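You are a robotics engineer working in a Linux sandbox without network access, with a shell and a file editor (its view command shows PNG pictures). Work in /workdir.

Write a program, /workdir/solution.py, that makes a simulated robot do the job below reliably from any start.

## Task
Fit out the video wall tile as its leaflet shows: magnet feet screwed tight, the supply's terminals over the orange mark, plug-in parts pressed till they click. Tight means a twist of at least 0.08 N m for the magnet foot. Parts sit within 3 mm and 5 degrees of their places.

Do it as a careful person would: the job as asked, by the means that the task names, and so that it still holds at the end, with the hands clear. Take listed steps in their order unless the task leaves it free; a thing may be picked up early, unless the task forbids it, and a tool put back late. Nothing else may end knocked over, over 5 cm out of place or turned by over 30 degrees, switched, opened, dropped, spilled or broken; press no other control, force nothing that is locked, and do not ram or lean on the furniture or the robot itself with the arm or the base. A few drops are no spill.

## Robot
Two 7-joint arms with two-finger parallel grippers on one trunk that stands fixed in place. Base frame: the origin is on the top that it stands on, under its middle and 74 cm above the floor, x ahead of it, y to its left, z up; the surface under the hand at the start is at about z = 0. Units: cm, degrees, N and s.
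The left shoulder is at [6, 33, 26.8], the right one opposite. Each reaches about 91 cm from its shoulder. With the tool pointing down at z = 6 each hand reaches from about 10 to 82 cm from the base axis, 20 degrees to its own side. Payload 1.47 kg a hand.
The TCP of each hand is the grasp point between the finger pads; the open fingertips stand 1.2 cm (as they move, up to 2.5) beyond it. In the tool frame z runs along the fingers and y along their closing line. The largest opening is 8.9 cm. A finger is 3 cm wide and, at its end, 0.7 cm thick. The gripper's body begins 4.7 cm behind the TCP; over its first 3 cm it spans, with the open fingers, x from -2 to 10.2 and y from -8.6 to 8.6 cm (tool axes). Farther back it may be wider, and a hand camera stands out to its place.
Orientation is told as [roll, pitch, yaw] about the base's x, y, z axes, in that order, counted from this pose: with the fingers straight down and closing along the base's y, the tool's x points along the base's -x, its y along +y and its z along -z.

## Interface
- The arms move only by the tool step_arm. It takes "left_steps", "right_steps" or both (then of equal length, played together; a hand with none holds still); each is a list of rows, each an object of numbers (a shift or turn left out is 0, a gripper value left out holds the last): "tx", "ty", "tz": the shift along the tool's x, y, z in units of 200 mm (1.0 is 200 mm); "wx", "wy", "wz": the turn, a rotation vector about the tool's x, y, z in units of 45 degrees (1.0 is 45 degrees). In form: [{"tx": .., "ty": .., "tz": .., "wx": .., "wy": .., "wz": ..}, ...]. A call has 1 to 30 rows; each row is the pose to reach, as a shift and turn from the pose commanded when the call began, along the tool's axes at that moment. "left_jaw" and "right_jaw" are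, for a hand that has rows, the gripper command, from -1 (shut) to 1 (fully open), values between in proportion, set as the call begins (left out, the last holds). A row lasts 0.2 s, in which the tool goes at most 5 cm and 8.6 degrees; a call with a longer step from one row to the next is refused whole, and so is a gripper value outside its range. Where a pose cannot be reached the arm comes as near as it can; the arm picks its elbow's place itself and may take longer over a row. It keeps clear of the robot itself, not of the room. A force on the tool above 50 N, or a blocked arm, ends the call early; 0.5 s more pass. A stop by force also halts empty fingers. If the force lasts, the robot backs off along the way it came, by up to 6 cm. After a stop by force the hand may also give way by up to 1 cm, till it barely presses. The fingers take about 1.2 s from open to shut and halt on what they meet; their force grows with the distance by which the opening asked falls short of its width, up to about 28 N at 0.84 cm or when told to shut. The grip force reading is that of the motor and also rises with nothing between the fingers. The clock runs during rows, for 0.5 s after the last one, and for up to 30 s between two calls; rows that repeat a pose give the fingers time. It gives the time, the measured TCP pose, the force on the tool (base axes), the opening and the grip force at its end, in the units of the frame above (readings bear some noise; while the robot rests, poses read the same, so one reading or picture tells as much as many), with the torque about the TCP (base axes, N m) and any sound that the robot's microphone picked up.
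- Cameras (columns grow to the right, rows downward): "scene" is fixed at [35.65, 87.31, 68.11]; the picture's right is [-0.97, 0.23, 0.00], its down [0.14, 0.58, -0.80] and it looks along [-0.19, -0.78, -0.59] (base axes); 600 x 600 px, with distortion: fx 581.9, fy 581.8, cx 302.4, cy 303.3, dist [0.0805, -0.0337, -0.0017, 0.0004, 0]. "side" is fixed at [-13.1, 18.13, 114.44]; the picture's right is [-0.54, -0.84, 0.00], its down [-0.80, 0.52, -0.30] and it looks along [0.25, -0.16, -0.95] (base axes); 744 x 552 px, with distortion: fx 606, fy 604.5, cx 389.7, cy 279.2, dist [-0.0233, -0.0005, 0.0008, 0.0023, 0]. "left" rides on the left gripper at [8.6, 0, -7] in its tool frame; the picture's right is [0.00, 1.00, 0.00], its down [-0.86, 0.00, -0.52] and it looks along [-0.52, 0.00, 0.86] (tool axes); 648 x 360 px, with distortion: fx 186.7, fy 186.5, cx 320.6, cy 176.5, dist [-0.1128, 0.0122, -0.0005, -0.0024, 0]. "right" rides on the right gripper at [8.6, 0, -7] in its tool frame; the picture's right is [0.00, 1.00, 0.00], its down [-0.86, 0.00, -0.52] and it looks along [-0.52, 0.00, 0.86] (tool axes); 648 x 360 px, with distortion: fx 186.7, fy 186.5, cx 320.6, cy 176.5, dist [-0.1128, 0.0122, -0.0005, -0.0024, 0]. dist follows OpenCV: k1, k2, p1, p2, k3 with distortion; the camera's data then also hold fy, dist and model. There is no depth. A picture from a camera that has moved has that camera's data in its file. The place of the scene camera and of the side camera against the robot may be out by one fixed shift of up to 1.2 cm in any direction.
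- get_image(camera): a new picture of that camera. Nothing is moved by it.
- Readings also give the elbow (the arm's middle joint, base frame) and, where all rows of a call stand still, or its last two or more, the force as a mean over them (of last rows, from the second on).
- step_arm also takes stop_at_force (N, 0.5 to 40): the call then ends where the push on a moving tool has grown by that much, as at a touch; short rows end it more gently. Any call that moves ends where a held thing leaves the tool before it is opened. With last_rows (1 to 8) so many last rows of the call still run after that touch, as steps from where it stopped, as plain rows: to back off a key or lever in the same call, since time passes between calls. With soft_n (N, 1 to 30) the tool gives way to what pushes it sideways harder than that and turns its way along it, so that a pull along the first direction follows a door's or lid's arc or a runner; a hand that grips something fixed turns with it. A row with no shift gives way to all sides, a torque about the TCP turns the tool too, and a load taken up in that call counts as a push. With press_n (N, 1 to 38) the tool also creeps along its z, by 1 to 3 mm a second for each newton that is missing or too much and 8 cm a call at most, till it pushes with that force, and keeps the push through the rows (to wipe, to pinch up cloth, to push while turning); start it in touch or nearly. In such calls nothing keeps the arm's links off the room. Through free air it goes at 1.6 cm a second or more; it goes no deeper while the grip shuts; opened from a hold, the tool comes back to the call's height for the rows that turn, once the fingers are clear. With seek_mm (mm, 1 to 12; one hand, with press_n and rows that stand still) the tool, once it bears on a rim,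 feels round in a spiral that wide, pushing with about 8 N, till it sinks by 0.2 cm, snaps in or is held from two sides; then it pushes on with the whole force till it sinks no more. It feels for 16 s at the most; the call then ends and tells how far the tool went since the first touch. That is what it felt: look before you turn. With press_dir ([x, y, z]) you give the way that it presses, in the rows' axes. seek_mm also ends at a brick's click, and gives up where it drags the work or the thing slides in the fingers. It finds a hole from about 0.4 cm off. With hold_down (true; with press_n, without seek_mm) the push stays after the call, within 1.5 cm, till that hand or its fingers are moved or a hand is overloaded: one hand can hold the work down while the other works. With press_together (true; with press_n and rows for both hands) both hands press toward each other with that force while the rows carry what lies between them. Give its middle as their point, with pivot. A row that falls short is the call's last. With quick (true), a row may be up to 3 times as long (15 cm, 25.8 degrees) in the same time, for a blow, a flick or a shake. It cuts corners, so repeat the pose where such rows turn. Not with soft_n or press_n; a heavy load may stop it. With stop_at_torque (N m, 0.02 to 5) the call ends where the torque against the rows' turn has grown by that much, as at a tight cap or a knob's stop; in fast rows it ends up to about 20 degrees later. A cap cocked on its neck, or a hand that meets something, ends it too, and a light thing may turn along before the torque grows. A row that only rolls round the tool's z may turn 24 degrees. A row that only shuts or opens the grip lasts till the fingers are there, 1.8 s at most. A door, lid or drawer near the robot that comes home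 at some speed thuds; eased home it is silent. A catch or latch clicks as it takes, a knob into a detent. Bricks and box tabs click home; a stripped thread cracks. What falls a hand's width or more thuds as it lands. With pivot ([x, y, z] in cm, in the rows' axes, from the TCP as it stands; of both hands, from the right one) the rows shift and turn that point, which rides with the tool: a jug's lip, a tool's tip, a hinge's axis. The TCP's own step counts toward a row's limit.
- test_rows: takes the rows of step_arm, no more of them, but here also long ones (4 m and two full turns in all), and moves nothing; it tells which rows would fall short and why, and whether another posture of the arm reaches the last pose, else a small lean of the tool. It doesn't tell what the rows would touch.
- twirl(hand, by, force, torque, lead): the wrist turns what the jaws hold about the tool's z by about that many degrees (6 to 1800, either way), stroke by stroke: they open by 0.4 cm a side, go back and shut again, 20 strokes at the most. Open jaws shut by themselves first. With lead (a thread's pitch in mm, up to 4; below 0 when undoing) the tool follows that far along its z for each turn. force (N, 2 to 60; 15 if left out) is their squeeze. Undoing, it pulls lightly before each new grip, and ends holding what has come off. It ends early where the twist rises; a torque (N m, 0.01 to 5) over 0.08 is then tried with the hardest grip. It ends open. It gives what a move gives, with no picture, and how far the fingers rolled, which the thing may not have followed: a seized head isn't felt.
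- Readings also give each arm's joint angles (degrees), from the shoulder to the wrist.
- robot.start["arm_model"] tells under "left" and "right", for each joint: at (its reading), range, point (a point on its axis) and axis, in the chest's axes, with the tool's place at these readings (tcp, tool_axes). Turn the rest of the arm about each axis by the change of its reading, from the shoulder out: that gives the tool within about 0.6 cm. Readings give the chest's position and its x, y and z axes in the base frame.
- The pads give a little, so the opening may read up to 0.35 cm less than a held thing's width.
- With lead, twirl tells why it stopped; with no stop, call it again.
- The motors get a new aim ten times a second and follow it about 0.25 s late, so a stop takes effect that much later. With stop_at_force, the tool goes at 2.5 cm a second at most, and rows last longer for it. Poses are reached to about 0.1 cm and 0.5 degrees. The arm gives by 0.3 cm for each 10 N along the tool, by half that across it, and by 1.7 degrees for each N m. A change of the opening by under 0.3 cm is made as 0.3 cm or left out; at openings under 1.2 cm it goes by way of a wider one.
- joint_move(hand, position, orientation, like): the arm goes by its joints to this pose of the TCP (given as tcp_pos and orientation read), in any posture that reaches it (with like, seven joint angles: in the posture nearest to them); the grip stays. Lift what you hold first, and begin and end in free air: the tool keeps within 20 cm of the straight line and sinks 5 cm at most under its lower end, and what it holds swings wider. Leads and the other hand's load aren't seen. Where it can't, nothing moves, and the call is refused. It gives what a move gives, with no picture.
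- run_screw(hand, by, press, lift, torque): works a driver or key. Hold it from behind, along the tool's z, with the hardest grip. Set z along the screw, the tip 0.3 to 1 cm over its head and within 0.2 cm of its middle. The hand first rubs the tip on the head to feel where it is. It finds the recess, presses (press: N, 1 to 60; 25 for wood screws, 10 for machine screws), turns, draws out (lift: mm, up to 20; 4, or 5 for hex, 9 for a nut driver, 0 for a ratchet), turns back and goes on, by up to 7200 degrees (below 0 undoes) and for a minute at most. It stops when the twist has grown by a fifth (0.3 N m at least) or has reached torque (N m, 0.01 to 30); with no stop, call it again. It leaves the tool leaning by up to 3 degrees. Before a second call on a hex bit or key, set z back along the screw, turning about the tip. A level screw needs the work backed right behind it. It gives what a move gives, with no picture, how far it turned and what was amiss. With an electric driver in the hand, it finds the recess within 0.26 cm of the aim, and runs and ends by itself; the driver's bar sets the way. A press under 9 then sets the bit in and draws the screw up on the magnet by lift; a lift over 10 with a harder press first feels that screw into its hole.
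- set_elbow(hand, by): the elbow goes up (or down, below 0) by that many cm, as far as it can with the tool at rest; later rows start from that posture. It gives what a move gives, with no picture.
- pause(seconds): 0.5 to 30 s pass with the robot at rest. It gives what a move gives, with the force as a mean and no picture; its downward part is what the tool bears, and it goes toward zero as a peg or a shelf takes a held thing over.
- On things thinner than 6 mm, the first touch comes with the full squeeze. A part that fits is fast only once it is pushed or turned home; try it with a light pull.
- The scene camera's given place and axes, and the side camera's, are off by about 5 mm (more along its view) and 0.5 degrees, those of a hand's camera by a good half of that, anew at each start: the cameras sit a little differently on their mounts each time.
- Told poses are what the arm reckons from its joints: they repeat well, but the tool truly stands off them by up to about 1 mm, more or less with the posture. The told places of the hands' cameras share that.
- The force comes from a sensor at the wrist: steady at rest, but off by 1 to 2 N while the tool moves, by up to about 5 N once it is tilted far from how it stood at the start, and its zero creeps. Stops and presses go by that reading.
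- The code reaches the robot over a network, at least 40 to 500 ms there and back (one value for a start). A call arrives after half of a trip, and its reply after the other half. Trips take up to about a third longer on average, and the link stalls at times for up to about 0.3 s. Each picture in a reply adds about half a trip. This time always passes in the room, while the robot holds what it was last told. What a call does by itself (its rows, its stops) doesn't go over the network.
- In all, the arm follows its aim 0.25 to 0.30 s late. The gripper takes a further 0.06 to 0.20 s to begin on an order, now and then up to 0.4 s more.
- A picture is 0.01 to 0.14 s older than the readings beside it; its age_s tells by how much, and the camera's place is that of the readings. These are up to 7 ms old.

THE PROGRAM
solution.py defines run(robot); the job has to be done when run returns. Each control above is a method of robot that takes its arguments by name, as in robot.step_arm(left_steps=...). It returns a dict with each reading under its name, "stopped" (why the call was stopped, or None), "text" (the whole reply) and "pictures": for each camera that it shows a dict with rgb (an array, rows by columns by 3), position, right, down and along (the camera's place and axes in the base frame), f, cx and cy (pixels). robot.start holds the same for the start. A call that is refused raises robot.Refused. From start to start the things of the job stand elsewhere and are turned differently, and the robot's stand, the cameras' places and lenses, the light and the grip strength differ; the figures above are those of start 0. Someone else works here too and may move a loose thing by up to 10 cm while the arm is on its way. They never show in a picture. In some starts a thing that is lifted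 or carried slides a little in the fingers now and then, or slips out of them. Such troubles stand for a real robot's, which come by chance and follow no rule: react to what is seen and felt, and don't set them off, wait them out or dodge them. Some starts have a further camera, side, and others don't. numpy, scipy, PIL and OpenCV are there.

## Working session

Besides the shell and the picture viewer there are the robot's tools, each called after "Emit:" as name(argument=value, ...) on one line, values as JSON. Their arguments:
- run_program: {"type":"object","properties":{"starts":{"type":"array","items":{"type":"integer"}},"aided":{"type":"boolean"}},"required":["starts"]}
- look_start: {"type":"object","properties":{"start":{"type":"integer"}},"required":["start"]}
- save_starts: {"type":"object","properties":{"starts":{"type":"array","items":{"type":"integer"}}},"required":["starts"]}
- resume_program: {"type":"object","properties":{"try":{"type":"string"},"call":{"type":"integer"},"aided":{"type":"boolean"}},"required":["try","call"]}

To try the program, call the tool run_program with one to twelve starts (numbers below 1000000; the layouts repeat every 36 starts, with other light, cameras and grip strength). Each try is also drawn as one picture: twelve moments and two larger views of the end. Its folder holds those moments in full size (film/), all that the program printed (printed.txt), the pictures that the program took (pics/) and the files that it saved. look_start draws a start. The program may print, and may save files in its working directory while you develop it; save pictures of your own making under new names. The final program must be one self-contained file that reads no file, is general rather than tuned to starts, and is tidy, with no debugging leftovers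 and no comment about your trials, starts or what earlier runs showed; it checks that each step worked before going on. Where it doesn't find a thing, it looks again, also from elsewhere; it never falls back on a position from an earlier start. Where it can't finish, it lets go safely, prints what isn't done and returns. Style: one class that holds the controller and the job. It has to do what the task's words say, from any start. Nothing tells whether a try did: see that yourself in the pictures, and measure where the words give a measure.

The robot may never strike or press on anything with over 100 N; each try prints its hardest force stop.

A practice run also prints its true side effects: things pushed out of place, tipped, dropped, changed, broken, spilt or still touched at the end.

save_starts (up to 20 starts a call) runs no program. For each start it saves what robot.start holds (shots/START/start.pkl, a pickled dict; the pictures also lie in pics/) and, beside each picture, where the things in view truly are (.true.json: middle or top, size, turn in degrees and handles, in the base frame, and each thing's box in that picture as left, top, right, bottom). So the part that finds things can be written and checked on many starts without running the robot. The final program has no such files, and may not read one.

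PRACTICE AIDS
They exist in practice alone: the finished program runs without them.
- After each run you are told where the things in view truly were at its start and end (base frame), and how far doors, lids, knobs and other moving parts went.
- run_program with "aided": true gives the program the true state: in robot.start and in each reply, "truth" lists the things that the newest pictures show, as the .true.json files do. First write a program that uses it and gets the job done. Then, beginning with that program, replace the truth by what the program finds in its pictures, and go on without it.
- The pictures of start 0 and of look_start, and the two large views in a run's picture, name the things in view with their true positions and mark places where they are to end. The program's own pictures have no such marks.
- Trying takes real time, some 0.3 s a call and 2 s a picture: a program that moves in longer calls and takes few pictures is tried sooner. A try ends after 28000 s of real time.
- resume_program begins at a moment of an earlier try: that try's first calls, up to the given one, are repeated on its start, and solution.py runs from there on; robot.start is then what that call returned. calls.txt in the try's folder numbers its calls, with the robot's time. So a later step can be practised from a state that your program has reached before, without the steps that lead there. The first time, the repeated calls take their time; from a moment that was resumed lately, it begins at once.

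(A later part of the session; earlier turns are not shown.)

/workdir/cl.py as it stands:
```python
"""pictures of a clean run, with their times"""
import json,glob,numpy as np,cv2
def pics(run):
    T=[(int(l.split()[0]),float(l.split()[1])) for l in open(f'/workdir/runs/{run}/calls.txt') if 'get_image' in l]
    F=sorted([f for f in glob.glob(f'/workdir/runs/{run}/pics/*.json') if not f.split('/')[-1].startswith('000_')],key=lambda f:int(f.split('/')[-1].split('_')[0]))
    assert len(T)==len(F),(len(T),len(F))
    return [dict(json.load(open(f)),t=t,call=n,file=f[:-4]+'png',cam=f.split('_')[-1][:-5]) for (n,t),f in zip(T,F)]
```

Emit:
run_program(starts=[253,254,255,256,257,258,259,260,261,262])

```text
start 253: the program ran to its end; ended at 2132 s after 1106 calls; force stops 0; side effects: none; picture: runs/090_start253/film.png
truly, at the start (base frame, cm): power supply middle [27.7, -46.0, 1.5], turned -37.0 degrees; hub cover middle [14.5, -61.7, 1.5], turned 131.0 degrees; magnet foot middle [7.3, -12.3, 1.2], turned -171.0 degrees; magnet foot middle [44.7, -7.3, 1.2], turned -31.0 degrees; magnet foot middle [0.0, -10.5, 1.2], turned -20.0 degrees; magnet foot middle [25.7, 16.9, 1.2], turned 65.0 degrees; locating pin middle [1.6, -22.2, 0.7], turned -111.0 degrees; locating pin middle [13.8, -26.7, 0.7], turned 45.0 degrees; side lock middle [33.1, 15.6, 0.8], turned -114.0 degrees; side lock middle [32.4, -6.8, 0.8], turned 11.0 degrees; power inlet middle [35.9, -55.3, 1.4], turned 96.0 degrees; power outlet middle [28.5, -55.3, 1.4], turned 115.0 degrees; carrying handle middle [57.4, 7.5, 0.7], turned 80.0 degrees; hub board middle [34.2, -66.2, 0.9], turned 123.0 degrees; receiving card middle [46.8, -64.9, 0.8], turned 31.0 degrees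; lock holder middle [38.5, 3.0, 0.7], turned -90.0 degrees
truly, at the end (base frame, cm): power supply middle [26.2, -24.1, 3.9], turned -90.0 degrees; hub cover middle [32.9, -24.1, 3.9], turned 90.0 degrees; magnet foot middle [21.3, -34.1, 3.9], turned 16.0 degrees; magnet foot middle [21.4, -13.9, 3.9], turned 128.0 degrees; magnet foot middle [41.5, -34.1, 3.9], turned -161.0 degrees; magnet foot middle [41.6, -13.9, 3.9], turned 59.0 degrees; locating pin middle [42.0, -29.2, 4.1], turned -3.0 degrees; locating pin middle [42.1, -18.8, 4.1], turned 31.0 degrees; side lock middle [31.5, -13.8, 3.7], turned 90.0 degrees; side lock middle [31.4, -34.2, 3.7], turned 90.0 degrees; power inlet middle [21.3, -19.4, 4.0], turned 20.0 degrees; power outlet middle [21.2, -28.6, 4.0], turned 24.0 degrees; carrying handle middle [38.5, -24.0, 4.7], turned -90.0 degrees; hub board middle [32.9, -24.0, 3.4], turned 90.0 degrees; receiving card middle [32.9, -24.0, 4.0], turned 90.0 degrees; pillar base middle [29.0, 59.0, 2.1], turned -90.0 degrees
[364 s] magnet foot fitted
[593 s] magnet foot fitted
[818 s] magnet foot fitted
[1044 s] magnet foot fitted
[1104 s] hub board fitted
[1165 s] receiving card fitted
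[1238 s] hub cover fitted
[1326 s] power supply fitted
[1396 s] power inlet fitted
[1463 s] power outlet fitted
[1632 s] side lock fitted
[1778 s] side lock fitted
[1892 s] locating pin fitted
[2020 s] locating pin fitted
[2126 s] carrying handle fitted
[2132 s] the tile is fitted out

start 254: the program ran to its end; ended at 2233 s after 1136 calls; force stops 1, the hardest at 50 N; side effects: none; picture: runs/090_start254/film.png
truly, at the start (base frame, cm): power supply middle [41.0, -56.2, 1.5], turned -45.0 degrees; hub cover middle [27.4, -33.9, 1.5], turned -57.0 degrees; magnet foot middle [7.9, 21.7, 1.2], turned -114.0 degrees; magnet foot middle [57.7, 17.6, 1.2], turned -58.0 degrees; magnet foot middle [11.8, -1.0, 1.2], turned -176.0 degrees; magnet foot middle [16.5, 1.6, 1.2], turned 114.0 degrees; locating pin middle [20.0, 5.4, 0.7], turned -170.0 degrees; locating pin middle [33.0, 8.3, 0.7], turned -64.0 degrees; side lock middle [39.5, 31.7, 0.8], turned -99.0 degrees; side lock middle [18.9, 21.6, 0.8], turned -42.0 degrees; power inlet middle [59.9, -37.5, 1.4], turned -8.0 degrees; power outlet middle [51.9, -46.1, 1.4], turned -175.0 degrees; carrying handle middle [43.7, 23.3, 0.7], turned -2.0 degrees; hub board middle [13.7, -48.3, 0.9], turned 176.0 degrees; receiving card middle [44.2, -35.3, 0.8], turned 108.0 degrees; video wall tile middle [36.5, -9.0, 2.2], turned -90.0 degrees
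truly, at the end (base frame, cm): power supply middle [31.2, -9.0, 3.9], turned -90.0 degrees; hub cover middle [37.9, -9.0, 3.9], turned -90.0 degrees; magnet foot middle [46.6, 1.1, 3.9], turned 15.0 degrees; magnet foot middle [46.6, -19.1, 3.9], turned 6.0 degrees; magnet foot middle [26.4, -19.1, 3.9], turned -155.0 degrees; magnet foot middle [26.4, 1.1, 3.9], turned -159.0 degrees; locating pin middle [47.1, -14.2, 4.1], turned 13.0 degrees; locating pin middle [47.1, -3.8, 4.1], turned -7.0 degrees; side lock middle [36.5, -19.2, 3.7], turned -90.0 degrees; side lock middle [36.5, 1.2, 3.7], turned 90.0 degrees; power inlet middle [26.3, -4.4, 4.0], turned 37.0 degrees; power outlet middle [26.3, -13.6, 4.0], turned -69.0 degrees; carrying handle middle [43.5, -9.0, 4.7], turned 90.0 degrees; hub board middle [37.9, -9.0, 3.4], turned 90.0 degrees; receiving card middle [37.9, -9.0, 4.1], turned -90.0 degrees; narrow led module middle [28.9, 55.0, 6.4], turned -90.0 degrees
[330 s] magnet foot fitted
[363 s] magnet foot: it is no longer where it was
[626 s] magnet foot fitted
[907 s] magnet foot fitted
[1134 s] magnet foot fitted
[1218 s] hub board fitted
[1306 s] receiving card fitted
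[1392 s] hub cover fitted
[1474 s] power supply fitted
[1545 s] power inlet fitted
[1600 s] power outlet fitted
[1704 s] side lock fitted
[1806 s] side lock fitted
[1941 s] locating pin fitted
[2079 s] locating pin fitted
[2227 s] carrying handle fitted
[2233 s] the tile is fitted out

start 255: the program ran to its end; ended at 2191 s after 1079 calls; force stops 0; side effects: none; picture: runs/090_start255/film.png
truly, at the start (base frame, cm): power supply middle [20.2, -49.0, 1.5], turned -14.0 degrees; hub cover middle [38.3, -42.5, 1.5], turned 99.0 degrees; magnet foot middle [11.1, 20.0, 1.2], turned 120.0 degrees; magnet foot middle [8.8, -12.2, 1.2], turned 58.0 degrees; magnet foot middle [15.9, -28.1, 1.2], turned -113.0 degrees; magnet foot middle [20.0, -23.2, 1.2], turned 114.0 degrees; locating pin middle [18.8, 4.8, 0.7], turned -115.0 degrees; locating pin middle [42.5, 23.3, 0.7], turned -115.0 degrees; side lock middle [59.6, 9.0, 0.8], turned -88.0 degrees; side lock middle [11.8, -1.6, 0.8], turned -103.0 degrees; power inlet middle [52.3, -47.0, 1.4], turned -56.0 degrees; power outlet middle [22.3, -59.3, 1.4], turned 112.0 degrees; carrying handle middle [15.9, -14.4, 0.7], turned -96.0 degrees; hub board middle [64.7, -50.7, 0.9], turned -5.0 degrees; receiving card middle [50.5, -61.0, 0.8], turned 32.0 degrees; lock holder middle [43.5, 8.0, 0.7], turned -90.0 degrees
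truly, at the end (base frame, cm): power supply middle [31.2, -19.0, 3.9], turned -90.0 degrees; hub cover middle [37.9, -19.0, 3.9], turned 90.0 degrees; magnet foot middle [26.3, -8.9, 3.9], turned 58.0 degrees; magnet foot middle [26.3, -29.1, 3.9], turned 78.0 degrees; magnet foot middle [46.5, -29.1, 3.9], turned -45.0 degrees; magnet foot middle [46.5, -8.9, 3.9], turned 178.0 degrees; locating pin middle [47.0, -13.8, 4.1], turned 6.0 degrees; locating pin middle [46.9, -24.2, 4.1], turned 172.0 degrees; side lock middle [36.4, -8.8, 3.7], turned 90.0 degrees; side lock middle [36.4, -29.2, 3.7], turned -90.0 degrees; power inlet middle [26.2, -14.4, 4.0], turned -56.0 degrees; power outlet middle [26.2, -23.6, 4.0], turned 81.0 degrees; carrying handle middle [43.4, -19.0, 4.7], turned -90.0 degrees; receiving card middle [37.8, -19.0, 4.0], turned 90.0 degrees; narrow led module middle [28.9, 45.0, 6.4], turned -90.0 degrees; narrow led module middle [34.3, 45.0, 6.4], turned -90.0 degrees
[305 s] magnet foot fitted
[532 s] magnet foot fitted
[746 s] magnet foot fitted
[1002 s] magnet foot fitted
[1141 s] hub board fitted
[1231 s] receiving card fitted
[1304 s] hub cover fitted
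[1385 s] power supply fitted
[1450 s] power inlet fitted
[1510 s] power outlet fitted
[1695 s] side lock fitted
[1850 s] side lock fitted
[1957 s] locating pin fitted
[2079 s] locating pin fitted
[2186 s] carrying handle fitted
[2190 s] the tile is fitted out

start 256: the program ran to its end; ended at 2418 s after 1380 calls; force stops 1, the hardest at 50 N; side effects: none; picture: runs/090_start256/film.png
truly, at the start (base frame, cm): power supply middle [26.2, -33.6, 1.5], turned -89.0 degrees; hub cover middle [35.6, -34.0, 1.5], turned -76.0 degrees; magnet foot middle [31.4, 7.9, 1.2], turned 159.0 degrees; magnet foot middle [3.2, 9.0, 1.2], turned 174.0 degrees; magnet foot middle [10.5, -13.6, 1.2], turned -19.0 degrees; magnet foot middle [26.4, 31.7, 1.2], turned 58.0 degrees; locating pin middle [13.0, 11.6, 0.7], turned -108.0 degrees; locating pin middle [15.8, 6.9, 0.7], turned 38.0 degrees; side lock middle [41.3, 9.2, 0.8], turned 71.0 degrees; side lock middle [31.7, 28.3, 0.8], turned -2.0 degrees; power inlet middle [7.9, -21.3, 1.4], turned 70.0 degrees; power outlet middle [5.1, -15.9, 1.4], turned -10.0 degrees; carrying handle middle [40.6, 31.5, 0.7], turned 23.0 degrees; hub board middle [13.8, -48.7, 0.9], turned 105.0 degrees; receiving card middle [33.5, -53.2, 0.8], turned -86.0 degrees; tile leaflet middle [56.7, -10.3, 13.3], turned -89.0 degrees
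truly, at the end (base frame, cm): power supply middle [26.2, -8.9, 3.9], turned -90.0 degrees; hub cover middle [32.9, -9.0, 3.9], turned -90.0 degrees; magnet foot middle [41.6, -19.1, 3.9], turned 153.0 degrees; magnet foot middle [21.4, 1.1, 3.9], turned 61.0 degrees; magnet foot middle [21.4, -19.1, 3.9], turned -55.0 degrees; magnet foot middle [41.6, 1.1, 3.9], turned 41.0 degrees; locating pin middle [42.1, -3.7, 4.1], turned 10.0 degrees; locating pin middle [42.1, -14.2, 4.1], turned -177.0 degrees; side lock middle [31.5, 1.2, 3.7], turned -90.0 degrees; side lock middle [31.5, -19.2, 3.7], turned -90.0 degrees; power inlet middle [21.3, -4.4, 4.0], turned 26.0 degrees; power outlet middle [21.3, -13.6, 4.0], turned -25.0 degrees; carrying handle middle [38.5, -9.0, 4.7], turned -90.0 degrees; narrow led module middle [23.9, 55.0, 6.4], turned -90.0 degrees; narrow led module middle [29.3, 55.0, 6.4], turned -90.0 degrees; narrow led module middle [34.7, 55.0, 6.4], turned -90.0 degrees
[301 s] magnet foot fitted
[511 s] magnet foot fitted
[730 s] magnet foot fitted
[933 s] magnet foot fitted
[1001 s] hub board fitted
[1130 s] receiving card fitted
[1207 s] hub cover fitted
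[1285 s] power supply fitted
[1387 s] power inlet fitted
[1438 s] power outlet fitted
[1657 s] side lock fitted
[1732 s] side lock: it slipped out of the fingers
[1746 s] side lock: it had to be searched for
[1860 s] side lock fitted
[1995 s] locating pin fitted
[2091 s] locating pin fitted
[2134 s] carrying handle: it slipped out of the fingers
[2139 s] carrying handle: it had to be searched for
[2182 s] carrying handle: it slipped out of the fingers
[2193 s] carrying handle: it had to be searched for
[2409 s] carrying handle fitted
[2418 s] the tile is fitted out

start 257: the program ran to its end; ended at 2285 s after 1067 calls; force stops 0; side effects: none; picture: runs/090_start257/film.png
truly, at the start (base frame, cm): power supply middle [40.2, -59.0, 1.5], turned 163.0 degrees; hub cover middle [38.7, -41.7, 1.5], turned -87.0 degrees; magnet foot middle [16.1, 14.0, 1.2], turned 54.0 degrees; magnet foot middle [30.0, 21.6, 1.2], turned 78.0 degrees; magnet foot middle [13.3, -5.6, 1.2], turned 123.0 degrees; magnet foot middle [17.2, -11.9, 1.2], turned 13.0 degrees; locating pin middle [15.8, -17.1, 0.7], turned 9.0 degrees; locating pin middle [36.2, -1.2, 0.7], turned -75.0 degrees; side lock middle [43.8, -2.0, 0.8], turned 176.0 degrees; side lock middle [56.3, 20.6, 0.8], turned 161.0 degrees; power inlet middle [15.3, -44.7, 1.4], turned -113.0 degrees; power outlet middle [47.5, -38.9, 1.4], turned 127.0 degrees; carrying handle middle [59.7, 8.6, 0.7], turned 139.0 degrees; hub board middle [30.6, -43.3, 0.9], turned 89.0 degrees; receiving card middle [17.0, -64.4, 0.8], turned -136.0 degrees; video wall tile middle [36.5, -19.0, 2.2], turned -90.0 degrees
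truly, at the end (base frame, cm): power supply middle [31.2, -19.0, 3.9], turned -90.0 degrees; hub cover middle [37.9, -19.0, 3.9], turned -90.0 degrees; magnet foot middle [46.6, -8.9, 3.9], turned 41.0 degrees; magnet foot middle [26.4, -8.9, 3.9], turned 177.0 degrees; magnet foot middle [26.3, -29.1, 3.9], turned -175.0 degrees; magnet foot middle [46.5, -29.1, 3.9], turned -177.0 degrees; locating pin middle [46.9, -24.2, 4.1], turned -172.0 degrees; locating pin middle [47.0, -13.8, 4.1], turned -9.0 degrees; side lock middle [36.4, -29.2, 3.7], turned -90.0 degrees; side lock middle [36.5, -8.8, 3.7], turned 90.0 degrees; power inlet middle [26.3, -14.4, 4.0], turned -7.0 degrees; power outlet middle [26.2, -23.6, 4.0], turned -52.0 degrees; carrying handle middle [43.4, -19.0, 4.7], turned 90.0 degrees; hub board middle [37.8, -19.0, 3.4], turned 90.0 degrees; receiving card middle [37.8, -19.0, 4.1], turned -90.0 degrees; narrow led module middle [28.9, 45.0, 6.4], turned -90.0 degrees
[320 s] magnet foot fitted
[548 s] magnet foot fitted
[783 s] magnet foot fitted
[1054 s] magnet foot fitted
[1128 s] hub board fitted
[1200 s] receiving card fitted
[1276 s] hub cover fitted
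[1367 s] power supply fitted
[1438 s] power inlet fitted
[1570 s] power outlet fitted
[1672 s] side lock fitted
[1838 s] side lock fitted
[2012 s] locating pin fitted
[2169 s] locating pin fitted
[2281 s] carrying handle fitted
[2285 s] the tile is fitted out

start 258: the program ran to its end; ended at 2175 s after 1076 calls; force stops 0; side effects: none; picture: runs/090_start258/film.png
truly, at the start (base frame, cm): power supply middle [16.5, -56.8, 1.5], turned -159.0 degrees; hub cover middle [42.7, -53.1, 1.5], turned -84.0 degrees; magnet foot middle [7.0, -12.3, 1.2], turned -96.0 degrees; magnet foot middle [9.3, -21.5, 1.2], turned 51.0 degrees; magnet foot middle [19.0, -1.1, 1.2], turned -106.0 degrees; magnet foot middle [41.1, 14.7, 1.2], turned 147.0 degrees; locating pin middle [40.6, -11.7, 0.7], turned -45.0 degrees; locating pin middle [40.8, 8.2, 0.7], turned -69.0 degrees; side lock middle [40.9, 1.2, 1.6], turned -90.0 degrees; side lock middle [36.2, 10.9, 0.8], turned 13.0 degrees; power inlet middle [59.1, -59.5, 1.4], turned 112.0 degrees; power outlet middle [34.4, -61.4, 1.4], turned -119.0 degrees; carrying handle middle [58.1, 2.7, 0.7], turned -137.0 degrees; hub board middle [32.2, -52.2, 0.9], turned -85.0 degrees; receiving card middle [49.6, -65.6, 0.8], turned -127.0 degrees; lock holder middle [43.5, -2.0, 0.7], turned -90.0 degrees
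truly, at the end (base frame, cm): power supply middle [31.2, -29.0, 3.9], turned -90.0 degrees; hub cover middle [37.8, -28.9, 3.9], turned 90.0 degrees; magnet foot middle [26.3, -39.0, 3.9], turned 48.0 degrees; magnet foot middle [46.5, -39.0, 3.9], turned 31.0 degrees; magnet foot middle [26.3, -18.8, 3.9], turned -144.0 degrees; magnet foot middle [46.5, -18.8, 3.9], turned 104.0 degrees; locating pin middle [47.0, -23.8, 4.1], turned 166.0 degrees; locating pin middle [47.0, -34.1, 4.1], turned 173.0 degrees; side lock middle [36.4, -39.1, 3.7], turned -90.0 degrees; side lock middle [36.4, -18.7, 3.7], turned 90.0 degrees; power inlet middle [26.2, -24.3, 4.0], turned -100.0 degrees; power outlet middle [26.2, -33.5, 4.0], turned 31.0 degrees; carrying handle middle [43.4, -28.9, 4.7], turned -90.0 degrees; hub board middle [37.8, -28.9, 3.4], turned -90.0 degrees; receiving card middle [37.8, -28.9, 4.1], turned 90.0 degrees; pillar base middle [34.0, 54.0, 2.1], turned -90.0 degrees
[119 s] magnet foot: it slipped out of the fingers
[139 s] magnet foot: it had to be searched for
[397 s] magnet foot fitted
[616 s] magnet foot fitted
[843 s] magnet foot fitted
[1185 s] magnet foot fitted
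[1245 s] hub board fitted
[1309 s] receiving card fitted
[1378 s] hub cover fitted
[1450 s] power supply fitted
[1581 s] power inlet fitted
[1652 s] power outlet fitted
[1743 s] side lock fitted
[1811 s] side lock fitted
[1934 s] locating pin fitted
[2074 s] locating pin fitted
[2171 s] carrying handle fitted
[2175 s] the tile is fitted out

start 259: the program ran to its end; ended at 2235 s after 1201 calls; force stops 0; side effects: none; picture: runs/090_start259/film.png
truly, at the start (base frame, cm): power supply middle [27.8, -34.4, 1.5], turned 111.0 degrees; hub cover middle [16.5, -21.6, 1.5], turned -71.0 degrees; magnet foot middle [31.7, 33.2, 1.2], turned -144.0 degrees; magnet foot middle [54.2, 20.9, 1.2], turned -85.0 degrees; magnet foot middle [13.8, 1.0, 1.2], turned 174.0 degrees; magnet foot middle [40.1, 7.1, 1.2], turned 53.0 degrees; locating pin middle [15.1, -3.3, 0.7], turned -164.0 degrees; locating pin middle [46.0, 8.1, 0.7], turned 99.0 degrees; side lock middle [17.1, 9.0, 0.8], turned 150.0 degrees; side lock middle [58.9, 24.8, 0.8], turned -94.0 degrees; power inlet middle [38.3, -52.7, 1.4], turned -107.0 degrees; power outlet middle [32.4, -50.9, 1.4], turned -154.0 degrees; carrying handle middle [45.0, 32.7, 0.7], turned -162.0 degrees; hub board middle [22.2, -56.7, 0.9], turned 12.0 degrees; receiving card middle [36.5, -30.4, 0.8], turned -80.0 degrees; tile leaflet middle [62.4, -9.0, 13.3], turned -90.0 degrees
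truly, at the end (base frame, cm): power supply middle [31.2, -8.9, 3.9], turned -90.0 degrees; hub cover middle [37.9, -8.9, 3.9], turned -90.0 degrees; magnet foot middle [46.6, 1.2, 3.9], turned -138.0 degrees; magnet foot middle [46.6, -19.0, 3.9], turned -46.0 degrees; magnet foot middle [26.4, 1.1, 3.9], turned 107.0 degrees; magnet foot middle [26.4, -19.1, 3.9], turned 130.0 degrees; locating pin middle [47.1, -3.8, 4.1], turned 7.0 degrees; locating pin middle [47.0, -14.1, 4.1], turned -12.0 degrees; side lock middle [36.5, -19.1, 3.7], turned -90.0 degrees; side lock middle [36.5, 1.3, 3.7], turned -90.0 degrees; power inlet middle [26.3, -4.4, 4.0], turned 178.0 degrees; power outlet middle [26.3, -13.6, 4.0], turned -65.0 degrees; carrying handle middle [43.5, -8.9, 4.7], turned 90.0 degrees; hub board middle [37.9, -8.9, 3.4], turned 90.0 degrees; receiving card middle [37.9, -8.9, 4.1], turned -90.0 degrees; narrow led module middle [28.9, 55.0, 6.4], turned -90.0 degrees
[314 s] magnet foot fitted
[522 s] magnet foot fitted
[559 s] magnet foot: the fingers did not get hold of it
[878 s] magnet foot fitted
[1113 s] magnet foot fitted
[1187 s] hub board fitted
[1277 s] receiving card fitted
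[1348 s] hub cover fitted
[1419 s] power supply fitted
[1488 s] power inlet fitted
[1546 s] power outlet fitted
[1594 s] side lock: it slipped out of the fingers
[1610 s] side lock: it had to be searched for
[1694 s] side lock fitted
[1815 s] side lock fitted
[1979 s] locating pin fitted
[2064 s] locating pin fitted
[2138 s] carrying handle: it does not meet its socket
[2228 s] carrying handle fitted
[2235 s] the tile is fitted out

start 260: the program ran to its end; ended at 2074 s after 1077 calls; force stops 2, the hardest at 50 N; side effects: none; picture: runs/090_start260/film.png
truly, at the start (base frame, cm): power supply middle [28.3, -62.1, 1.5], turned -17.0 degrees; hub cover middle [36.2, -40.4, 1.5], turned -88.0 degrees; magnet foot middle [16.4, -12.0, 1.2], turned -12.0 degrees; magnet foot middle [57.8, 8.4, 1.2], turned 137.0 degrees; magnet foot middle [37.5, 3.1, 1.2], turned -24.0 degrees; magnet foot middle [27.4, 1.8, 1.2], turned 77.0 degrees; locating pin middle [25.6, 26.3, 0.7], turned 119.0 degrees; locating pin middle [19.6, 2.5, 0.7], turned -65.0 degrees; side lock middle [15.8, 20.9, 0.8], turned -109.0 degrees; side lock middle [47.1, 2.9, 0.8], turned -174.0 degrees; power inlet middle [18.7, -45.3, 1.4], turned 93.0 degrees; power outlet middle [30.1, -34.9, 1.4], turned 4.0 degrees; carrying handle middle [42.7, 27.2, 0.7], turned -3.0 degrees; hub board middle [46.4, -37.0, 0.9], turned 71.0 degrees; receiving card middle [44.3, -54.8, 0.8], turned -40.0 degrees; video wall tile middle [36.5, -14.0, 2.2], turned -90.0 degrees
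truly, at the end (base frame, cm): power supply middle [31.2, -14.0, 3.9], turned -90.0 degrees; hub cover middle [37.9, -14.0, 3.9], turned -90.0 degrees; magnet foot middle [26.4, -24.1, 3.9], turned 114.0 degrees; magnet foot middle [46.5, -3.9, 3.9], turned 129.0 degrees; magnet foot middle [26.3, -3.9, 3.9], turned -33.0 degrees; magnet foot middle [46.6, -24.1, 3.9], turned -148.0 degrees; locating pin middle [47.1, -19.2, 4.1], turned 7.0 degrees; locating pin middle [47.0, -8.8, 4.1], turned -9.0 degrees; side lock middle [36.4, -3.8, 3.7], turned -90.0 degrees; side lock middle [36.5, -24.2, 3.7], turned 90.0 degrees; power inlet middle [26.3, -9.4, 4.0], turned -87.0 degrees; power outlet middle [26.3, -18.6, 4.0], turned -132.0 degrees; carrying handle middle [43.5, -14.0, 4.7], turned 90.0 degrees; hub board middle [37.9, -14.0, 3.4], turned 90.0 degrees; receiving card middle [37.8, -14.0, 4.1], turned 91.0 degrees; narrow led module middle [28.9, 50.0, 6.4], turned -90.0 degrees
[347 s] magnet foot fitted
[562 s] magnet foot fitted
[786 s] magnet foot fitted
[1034 s] magnet foot fitted
[1131 s] hub board fitted
[1227 s] receiving card fitted
[1298 s] hub cover fitted
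[1372 s] power supply fitted
[1434 s] power inlet fitted
[1492 s] power outlet fitted
[1648 s] side lock fitted
[1740 s] side lock fitted
[1853 s] locating pin fitted
[1981 s] locating pin fitted
[2069 s] carrying handle fitted
[2074 s] the tile is fitted out

start 261: the program ran to its end; ended at 4700 s after 2869 calls; force stops 0; side effects: none; picture: runs/090_start261/film.png
truly, at the start (base frame, cm): power supply middle [6.1, -55.9, 1.5], turned 115.0 degrees; hub cover middle [39.7, -56.1, 1.5], turned -2.0 degrees; magnet foot middle [15.2, -40.3, 1.2], turned -130.0 degrees; magnet foot middle [12.0, -23.6, 1.2], turned 96.0 degrees; magnet foot middle [25.9, 2.1, 1.0], turned 3.0 degrees; magnet foot middle [32.3, 7.3, 1.2], turned 151.0 degrees; locating pin middle [27.4, -19.2, 0.7], turned 9.0 degrees; locating pin middle [11.5, -5.2, 0.7], turned 29.0 degrees; side lock middle [5.6, -16.3, 0.8], turned -141.0 degrees; side lock middle [22.3, 6.3, 0.8], turned -89.0 degrees; power inlet middle [39.7, -71.4, 1.4], turned 90.0 degrees; power outlet middle [57.1, -64.4, 1.4], turned -12.0 degrees; carrying handle middle [49.5, -9.3, 0.9], turned -63.0 degrees; hub board middle [18.0, -56.8, 0.9], turned -69.0 degrees; receiving card middle [23.1, -83.9, 0.8], turned 69.0 degrees; lock holder middle [38.5, -7.0, 0.7], turned -90.0 degrees
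truly, at the end (base frame, cm): power supply middle [26.2, -34.0, 3.9], turned -90.0 degrees; hub cover middle [32.9, -33.9, 3.9], turned 90.0 degrees; magnet foot middle [41.6, -23.9, 3.9], turned -16.0 degrees; magnet foot middle [21.4, -23.9, 3.9], turned 13.0 degrees; magnet foot middle [21.4, -44.1, 3.9], turned 175.0 degrees; magnet foot middle [41.6, -44.1, 3.9], turned 133.0 degrees; locating pin middle [42.0, -39.1, 4.1], turned -171.0 degrees; locating pin middle [42.0, -28.8, 4.1], turned -10.0 degrees; side lock middle [31.5, -44.2, 3.7], turned 90.0 degrees; side lock middle [31.5, -23.8, 3.7], turned 90.0 degrees; power inlet middle [21.3, -29.4, 4.0], turned -2.0 degrees; power outlet middle [21.3, -38.6, 4.0], turned 123.0 degrees; carrying handle middle [38.5, -34.0, 4.7], turned -90.0 degrees; hub board middle [32.9, -34.0, 3.4], turned 90.0 degrees; receiving card middle [32.9, -34.0, 4.1], turned -90.0 degrees; post holder middle [35.5, 67.0, 1.4], turned -90.0 degrees
[333 s] magnet foot fitted
[552 s] magnet foot fitted
[800 s] magnet foot fitted
[1146 s] magnet foot fitted
[1203 s] hub board fitted
[1259 s] receiving card fitted
[1285 s] hub cover: it slipped out of the fingers
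[1376 s] hub cover: it had to be searched for
[1562 s] hub cover: it does not meet its socket
[1822 s] hub cover: it does not meet its socket
[1894 s] hub cover: it does not meet its socket
[1962 s] hub cover: it had to be searched for
[2226 s] hub cover: the hands cannot meet
[2360 s] hub cover: the hands cannot meet
[2503 s] hub cover: it does not meet its socket
[2572 s] hub cover: it does not meet its socket
[2644 s] hub cover: it does not meet its socket
[2731 s] hub cover: it had to be searched for
[2787 s] hub cover: it does not meet its socket
[2852 s] hub cover: it slipped out of the fingers
[2860 s] hub cover: it had to be searched for
[2886 s] hub cover: it slipped out of the fingers
[2890 s] hub cover: it had to be searched for
[2930 s] hub cover: it had to be searched for
[3029 s] hub cover: the hands cannot meet
[3097 s] hub cover: it does not meet its socket
[3166 s] hub cover: it does not meet its socket
[3239 s] hub cover: it does not meet its socket
[3313 s] hub cover: it does not meet its socket
[3412 s] hub cover: it had to be searched for
[3458 s] hub cover: it does not meet its socket
[3531 s] hub cover: it does not meet its socket
[3744 s] hub cover fitted
[3776 s] power supply: it slipped out of the fingers
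[3783 s] power supply: it had to be searched for
[3852 s] power supply fitted
[3932 s] power inlet fitted
[4002 s] power outlet fitted
[4099 s] side lock fitted
[4202 s] side lock fitted
[4363 s] locating pin fitted
[4473 s] locating pin: it slipped out of the fingers
[4490 s] locating pin: it had to be searched for
[4599 s] locating pin fitted
[4695 s] carrying handle fitted
[4700 s] the tile is fitted out

start 262: the program ran to its end; ended at 2477 s after 1400 calls; force stops 1, the hardest at 50 N; side effects: none; picture: runs/090_start262/film.png
truly, at the start (base frame, cm): power supply middle [19.5, -15.5, 1.5], turned 19.0 degrees; hub cover middle [39.5, -12.5, 1.5], turned -160.0 degrees; magnet foot middle [16.8, 43.7, 1.2], turned -115.0 degrees; magnet foot middle [42.8, 28.4, 1.2], turned -28.0 degrees; magnet foot middle [48.9, 49.6, 1.2], turned 140.0 degrees; magnet foot middle [13.4, 18.2, 1.2], turned 53.0 degrees; locating pin middle [16.6, -2.0, 0.7], turned -109.0 degrees; locating pin middle [22.3, 55.4, 0.7], turned 132.0 degrees; side lock middle [17.5, 26.6, 0.8], turned 65.0 degrees; side lock middle [63.5, 35.8, 0.8], turned 174.0 degrees; power inlet middle [58.8, -16.9, 1.4], turned 65.0 degrees; power outlet middle [24.8, -41.0, 1.4], turned 85.0 degrees; carrying handle middle [49.4, 41.2, 0.7], turned -88.0 degrees; hub board middle [59.5, -31.9, 0.9], turned -175.0 degrees; receiving card middle [43.6, -25.5, 0.8], turned -14.0 degrees; tile leaflet middle [62.7, 9.3, 13.3], turned -90.0 degrees
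truly, at the end (base frame, cm): power supply middle [31.2, 11.1, 3.9], turned -90.0 degrees; hub cover middle [37.9, 11.1, 3.9], turned -90.0 degrees; magnet foot middle [46.6, 21.2, 3.9], turned -115.0 degrees; magnet foot middle [26.4, 21.1, 3.9], turned -165.0 degrees; magnet foot middle [26.4, 0.9, 3.9], turned 84.0 degrees; magnet foot middle [46.6, 1.0, 3.9], turned -28.0 degrees; locating pin middle [47.1, 16.3, 4.1], turned -4.0 degrees; locating pin middle [47.1, 5.9, 4.1], turned 11.0 degrees; side lock middle [36.5, 21.2, 3.7], turned -90.0 degrees; side lock middle [36.5, 0.8, 3.7], turned -90.0 degrees; power inlet middle [26.3, 15.6, 4.0], turned -55.0 degrees; power outlet middle [26.3, 6.4, 4.0], turned -155.0 degrees; carrying handle middle [43.5, 11.1, 4.7], turned 90.0 degrees; hub board middle [37.9, 11.0, 3.4], turned -90.0 degrees; receiving card middle [37.9, 11.0, 4.1], turned 89.0 degrees; narrow led module middle [28.9, 75.0, 6.4], turned -90.0 degrees
[293 s] magnet foot fitted
[527 s] magnet foot fitted
[748 s] magnet foot fitted
[949 s] magnet foot fitted
[989 s] hub board: it slipped out of the fingers
[1065 s] hub board: it had to be searched for
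[1203 s] hub board fitted
[1272 s] receiving card fitted
[1336 s] hub cover fitted
[1406 s] power supply fitted
[1511 s] power inlet fitted
[1621 s] power outlet fitted
[1701 s] side lock: it slipped out of the fingers
[1781 s] side lock: it had to be searched for
[1832 s] side lock: the fingers had no room to take it
[1914 s] side lock fitted
[1922 s] side lock: it is not where it was thought to be
[1933 s] side lock: it is not where it was thought to be
[1947 s] side lock: it is not where it was thought to be
[2091 s] side lock fitted
[2136 s] locating pin: it slipped out of the fingers
[2150 s] locating pin: it had to be searched for
[2250 s] locating pin fitted
[2259 s] locating pin: it is not where it was thought to be
[2353 s] locating pin fitted
[2378 s] carrying handle: it slipped out of the fingers
[2384 s] carrying handle: it had to be searched for
[2472 s] carrying handle fitted
[2478 s] the tile is fitted out
```

```bash
cd /workdir; cmp solution.py runs/090_start262/solution.py && echo same_file; cp solution.py solution_final.py
for n in 253 254 255 256 257 258 259 260 261 262; do echo -n "$n slips $(grep -c 'slipped out' runs/090_start$n/printed.txt) fitted $(grep -c -E '[a-z] fitted$' runs/090_start$n/printed.txt); "; done; echo
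export OMP_NUM_THREADS=1; python3 - <<'E'
import cv2,numpy as np
from cl import pics
T={253:(31.5,-24),254:(36.5,-9),255:(36.4,-19),256:(31.5,-9),257:(36.4,-19),258:(36.4,-29),259:(36.5,-9),260:(36.5,-14),261:(31.5,-34),262:(36.5,11)}
out=[]
for n,(x,y) in T.items():
    im=cv2.imread(f'runs/090_start{n}/film.png')[600:1000,0:640]
    im=cv2.resize(im[:,120:520],(300,300),interpolation=cv2.INTER_AREA)
    best=None
    P=pics(f'090_start{n}')[-8:]
    for p in P[::-1]:
        d=np.array([x,y,3.])-p['position']; c=np.array([d@p['right'],d@p['down'],d@p['along']])
        if c[2]>5 and abs(c[0]/c[2])<.9 and -.7<c[1]/c[2]<.5: best=p; break
    o=cv2.resize(cv2.imread(best['file'])[:330,100:548],(300,221),interpolation=cv2.INTER_AREA) if best else np.zeros((221,300,3),np.uint8)
    cv2.putText(o,str(n),(3,16),0,.6,(0,0,255),2); out.append(o)
cv2.imwrite('v/a.png',np.vstack([np.hstack(out[:5]),np.hstack(out[5:])]))
E
```

```text
same_file
253 slips 0 fitted 15; 254 slips 0 fitted 15; 255 slips 0 fitted 15; 256 slips 3 fitted 15; 257 slips 0 fitted 15; 258 slips 1 fitted 15; 259 slips 1 fitted 15; 260 slips 0 fitted 15; 261 slips 5 fitted 15; 262 slips 4 fitted 15; 
```

View /workdir/v/a.png

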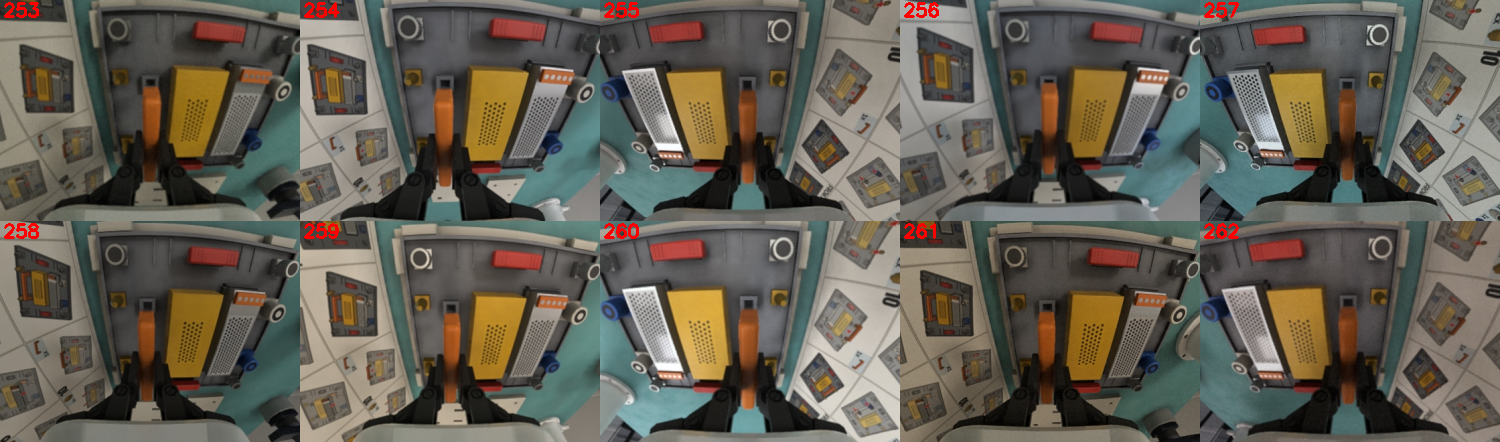

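View /workdir/runs/090_start261/film.png

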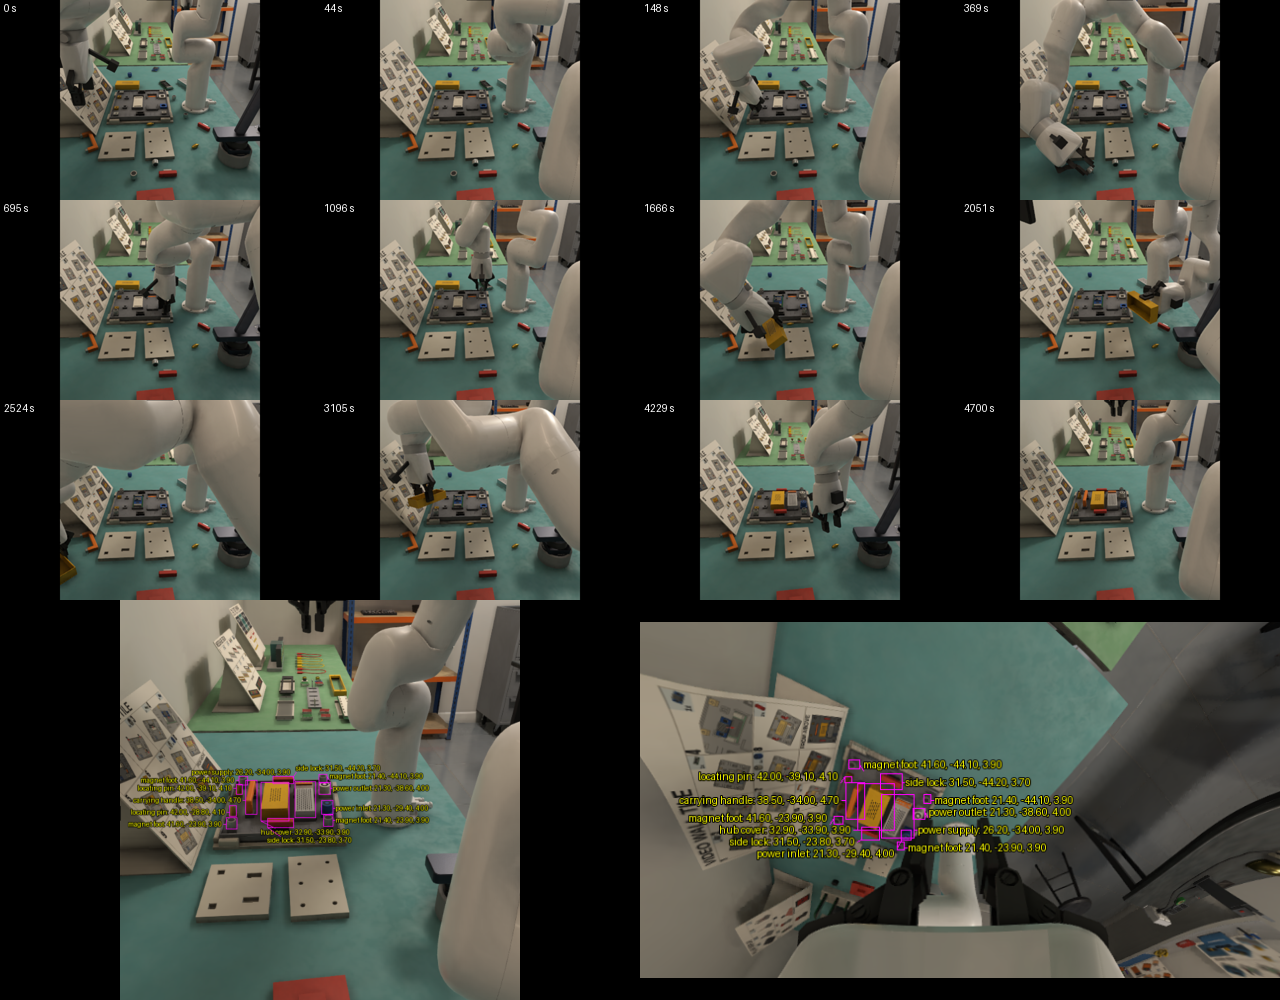

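```bash
cd /workdir; export OMP_NUM_THREADS=1; grep -c "hub cover: it does not meet" runs/090_start261/printed.txt; python3 - <<'E'
import cv2,numpy as np,re
from cl import pics
P=pics('090_start261'); out=[]
ts=[int(re.match(r'\[(\d+)',l)[1]) for l in open('runs/090_start261/printed.txt') if 'cover: it does not meet' in l or 'cover fitted' in l]
for t in ts:
    p=[p for p in P if p['t']<t][-1]
    o=cv2.resize(cv2.imread(p['file'])[:340,150:500],(210,204),interpolation=cv2.INTER_AREA); cv2.putText(o,f"{p['t']:.0f}",(3,16),0,.6,(0,0,255),2); out.append(o)
out+=[out[0]*0]*(14-len(out))
cv2.imwrite('v/a.png',np.vstack([np.hstack(out[:7]),np.hstack(out[7:14])]))
E
cmp solution.py solution_final.py
```

```text
13
```

View /workdir/v/a.png

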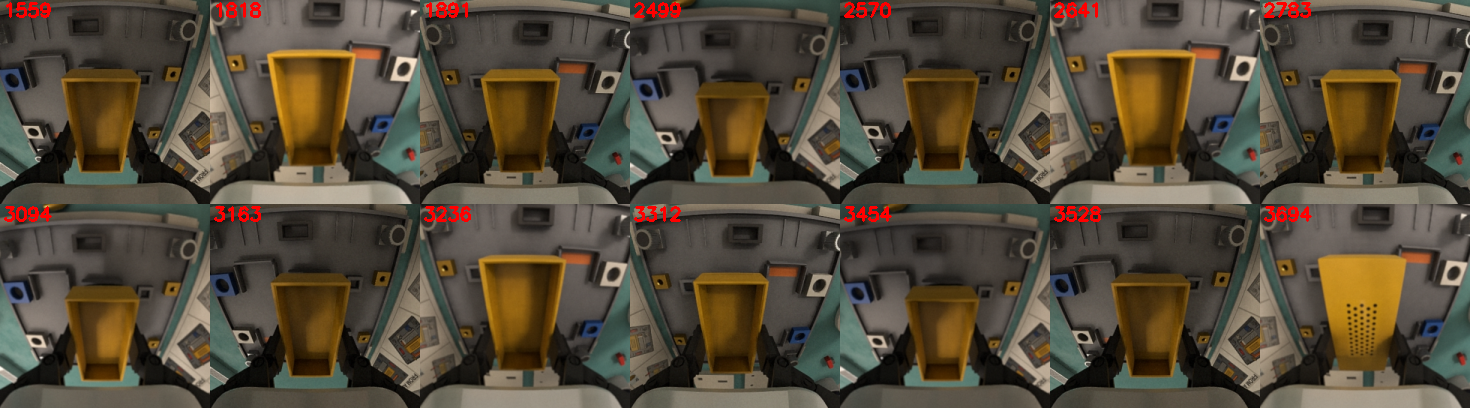

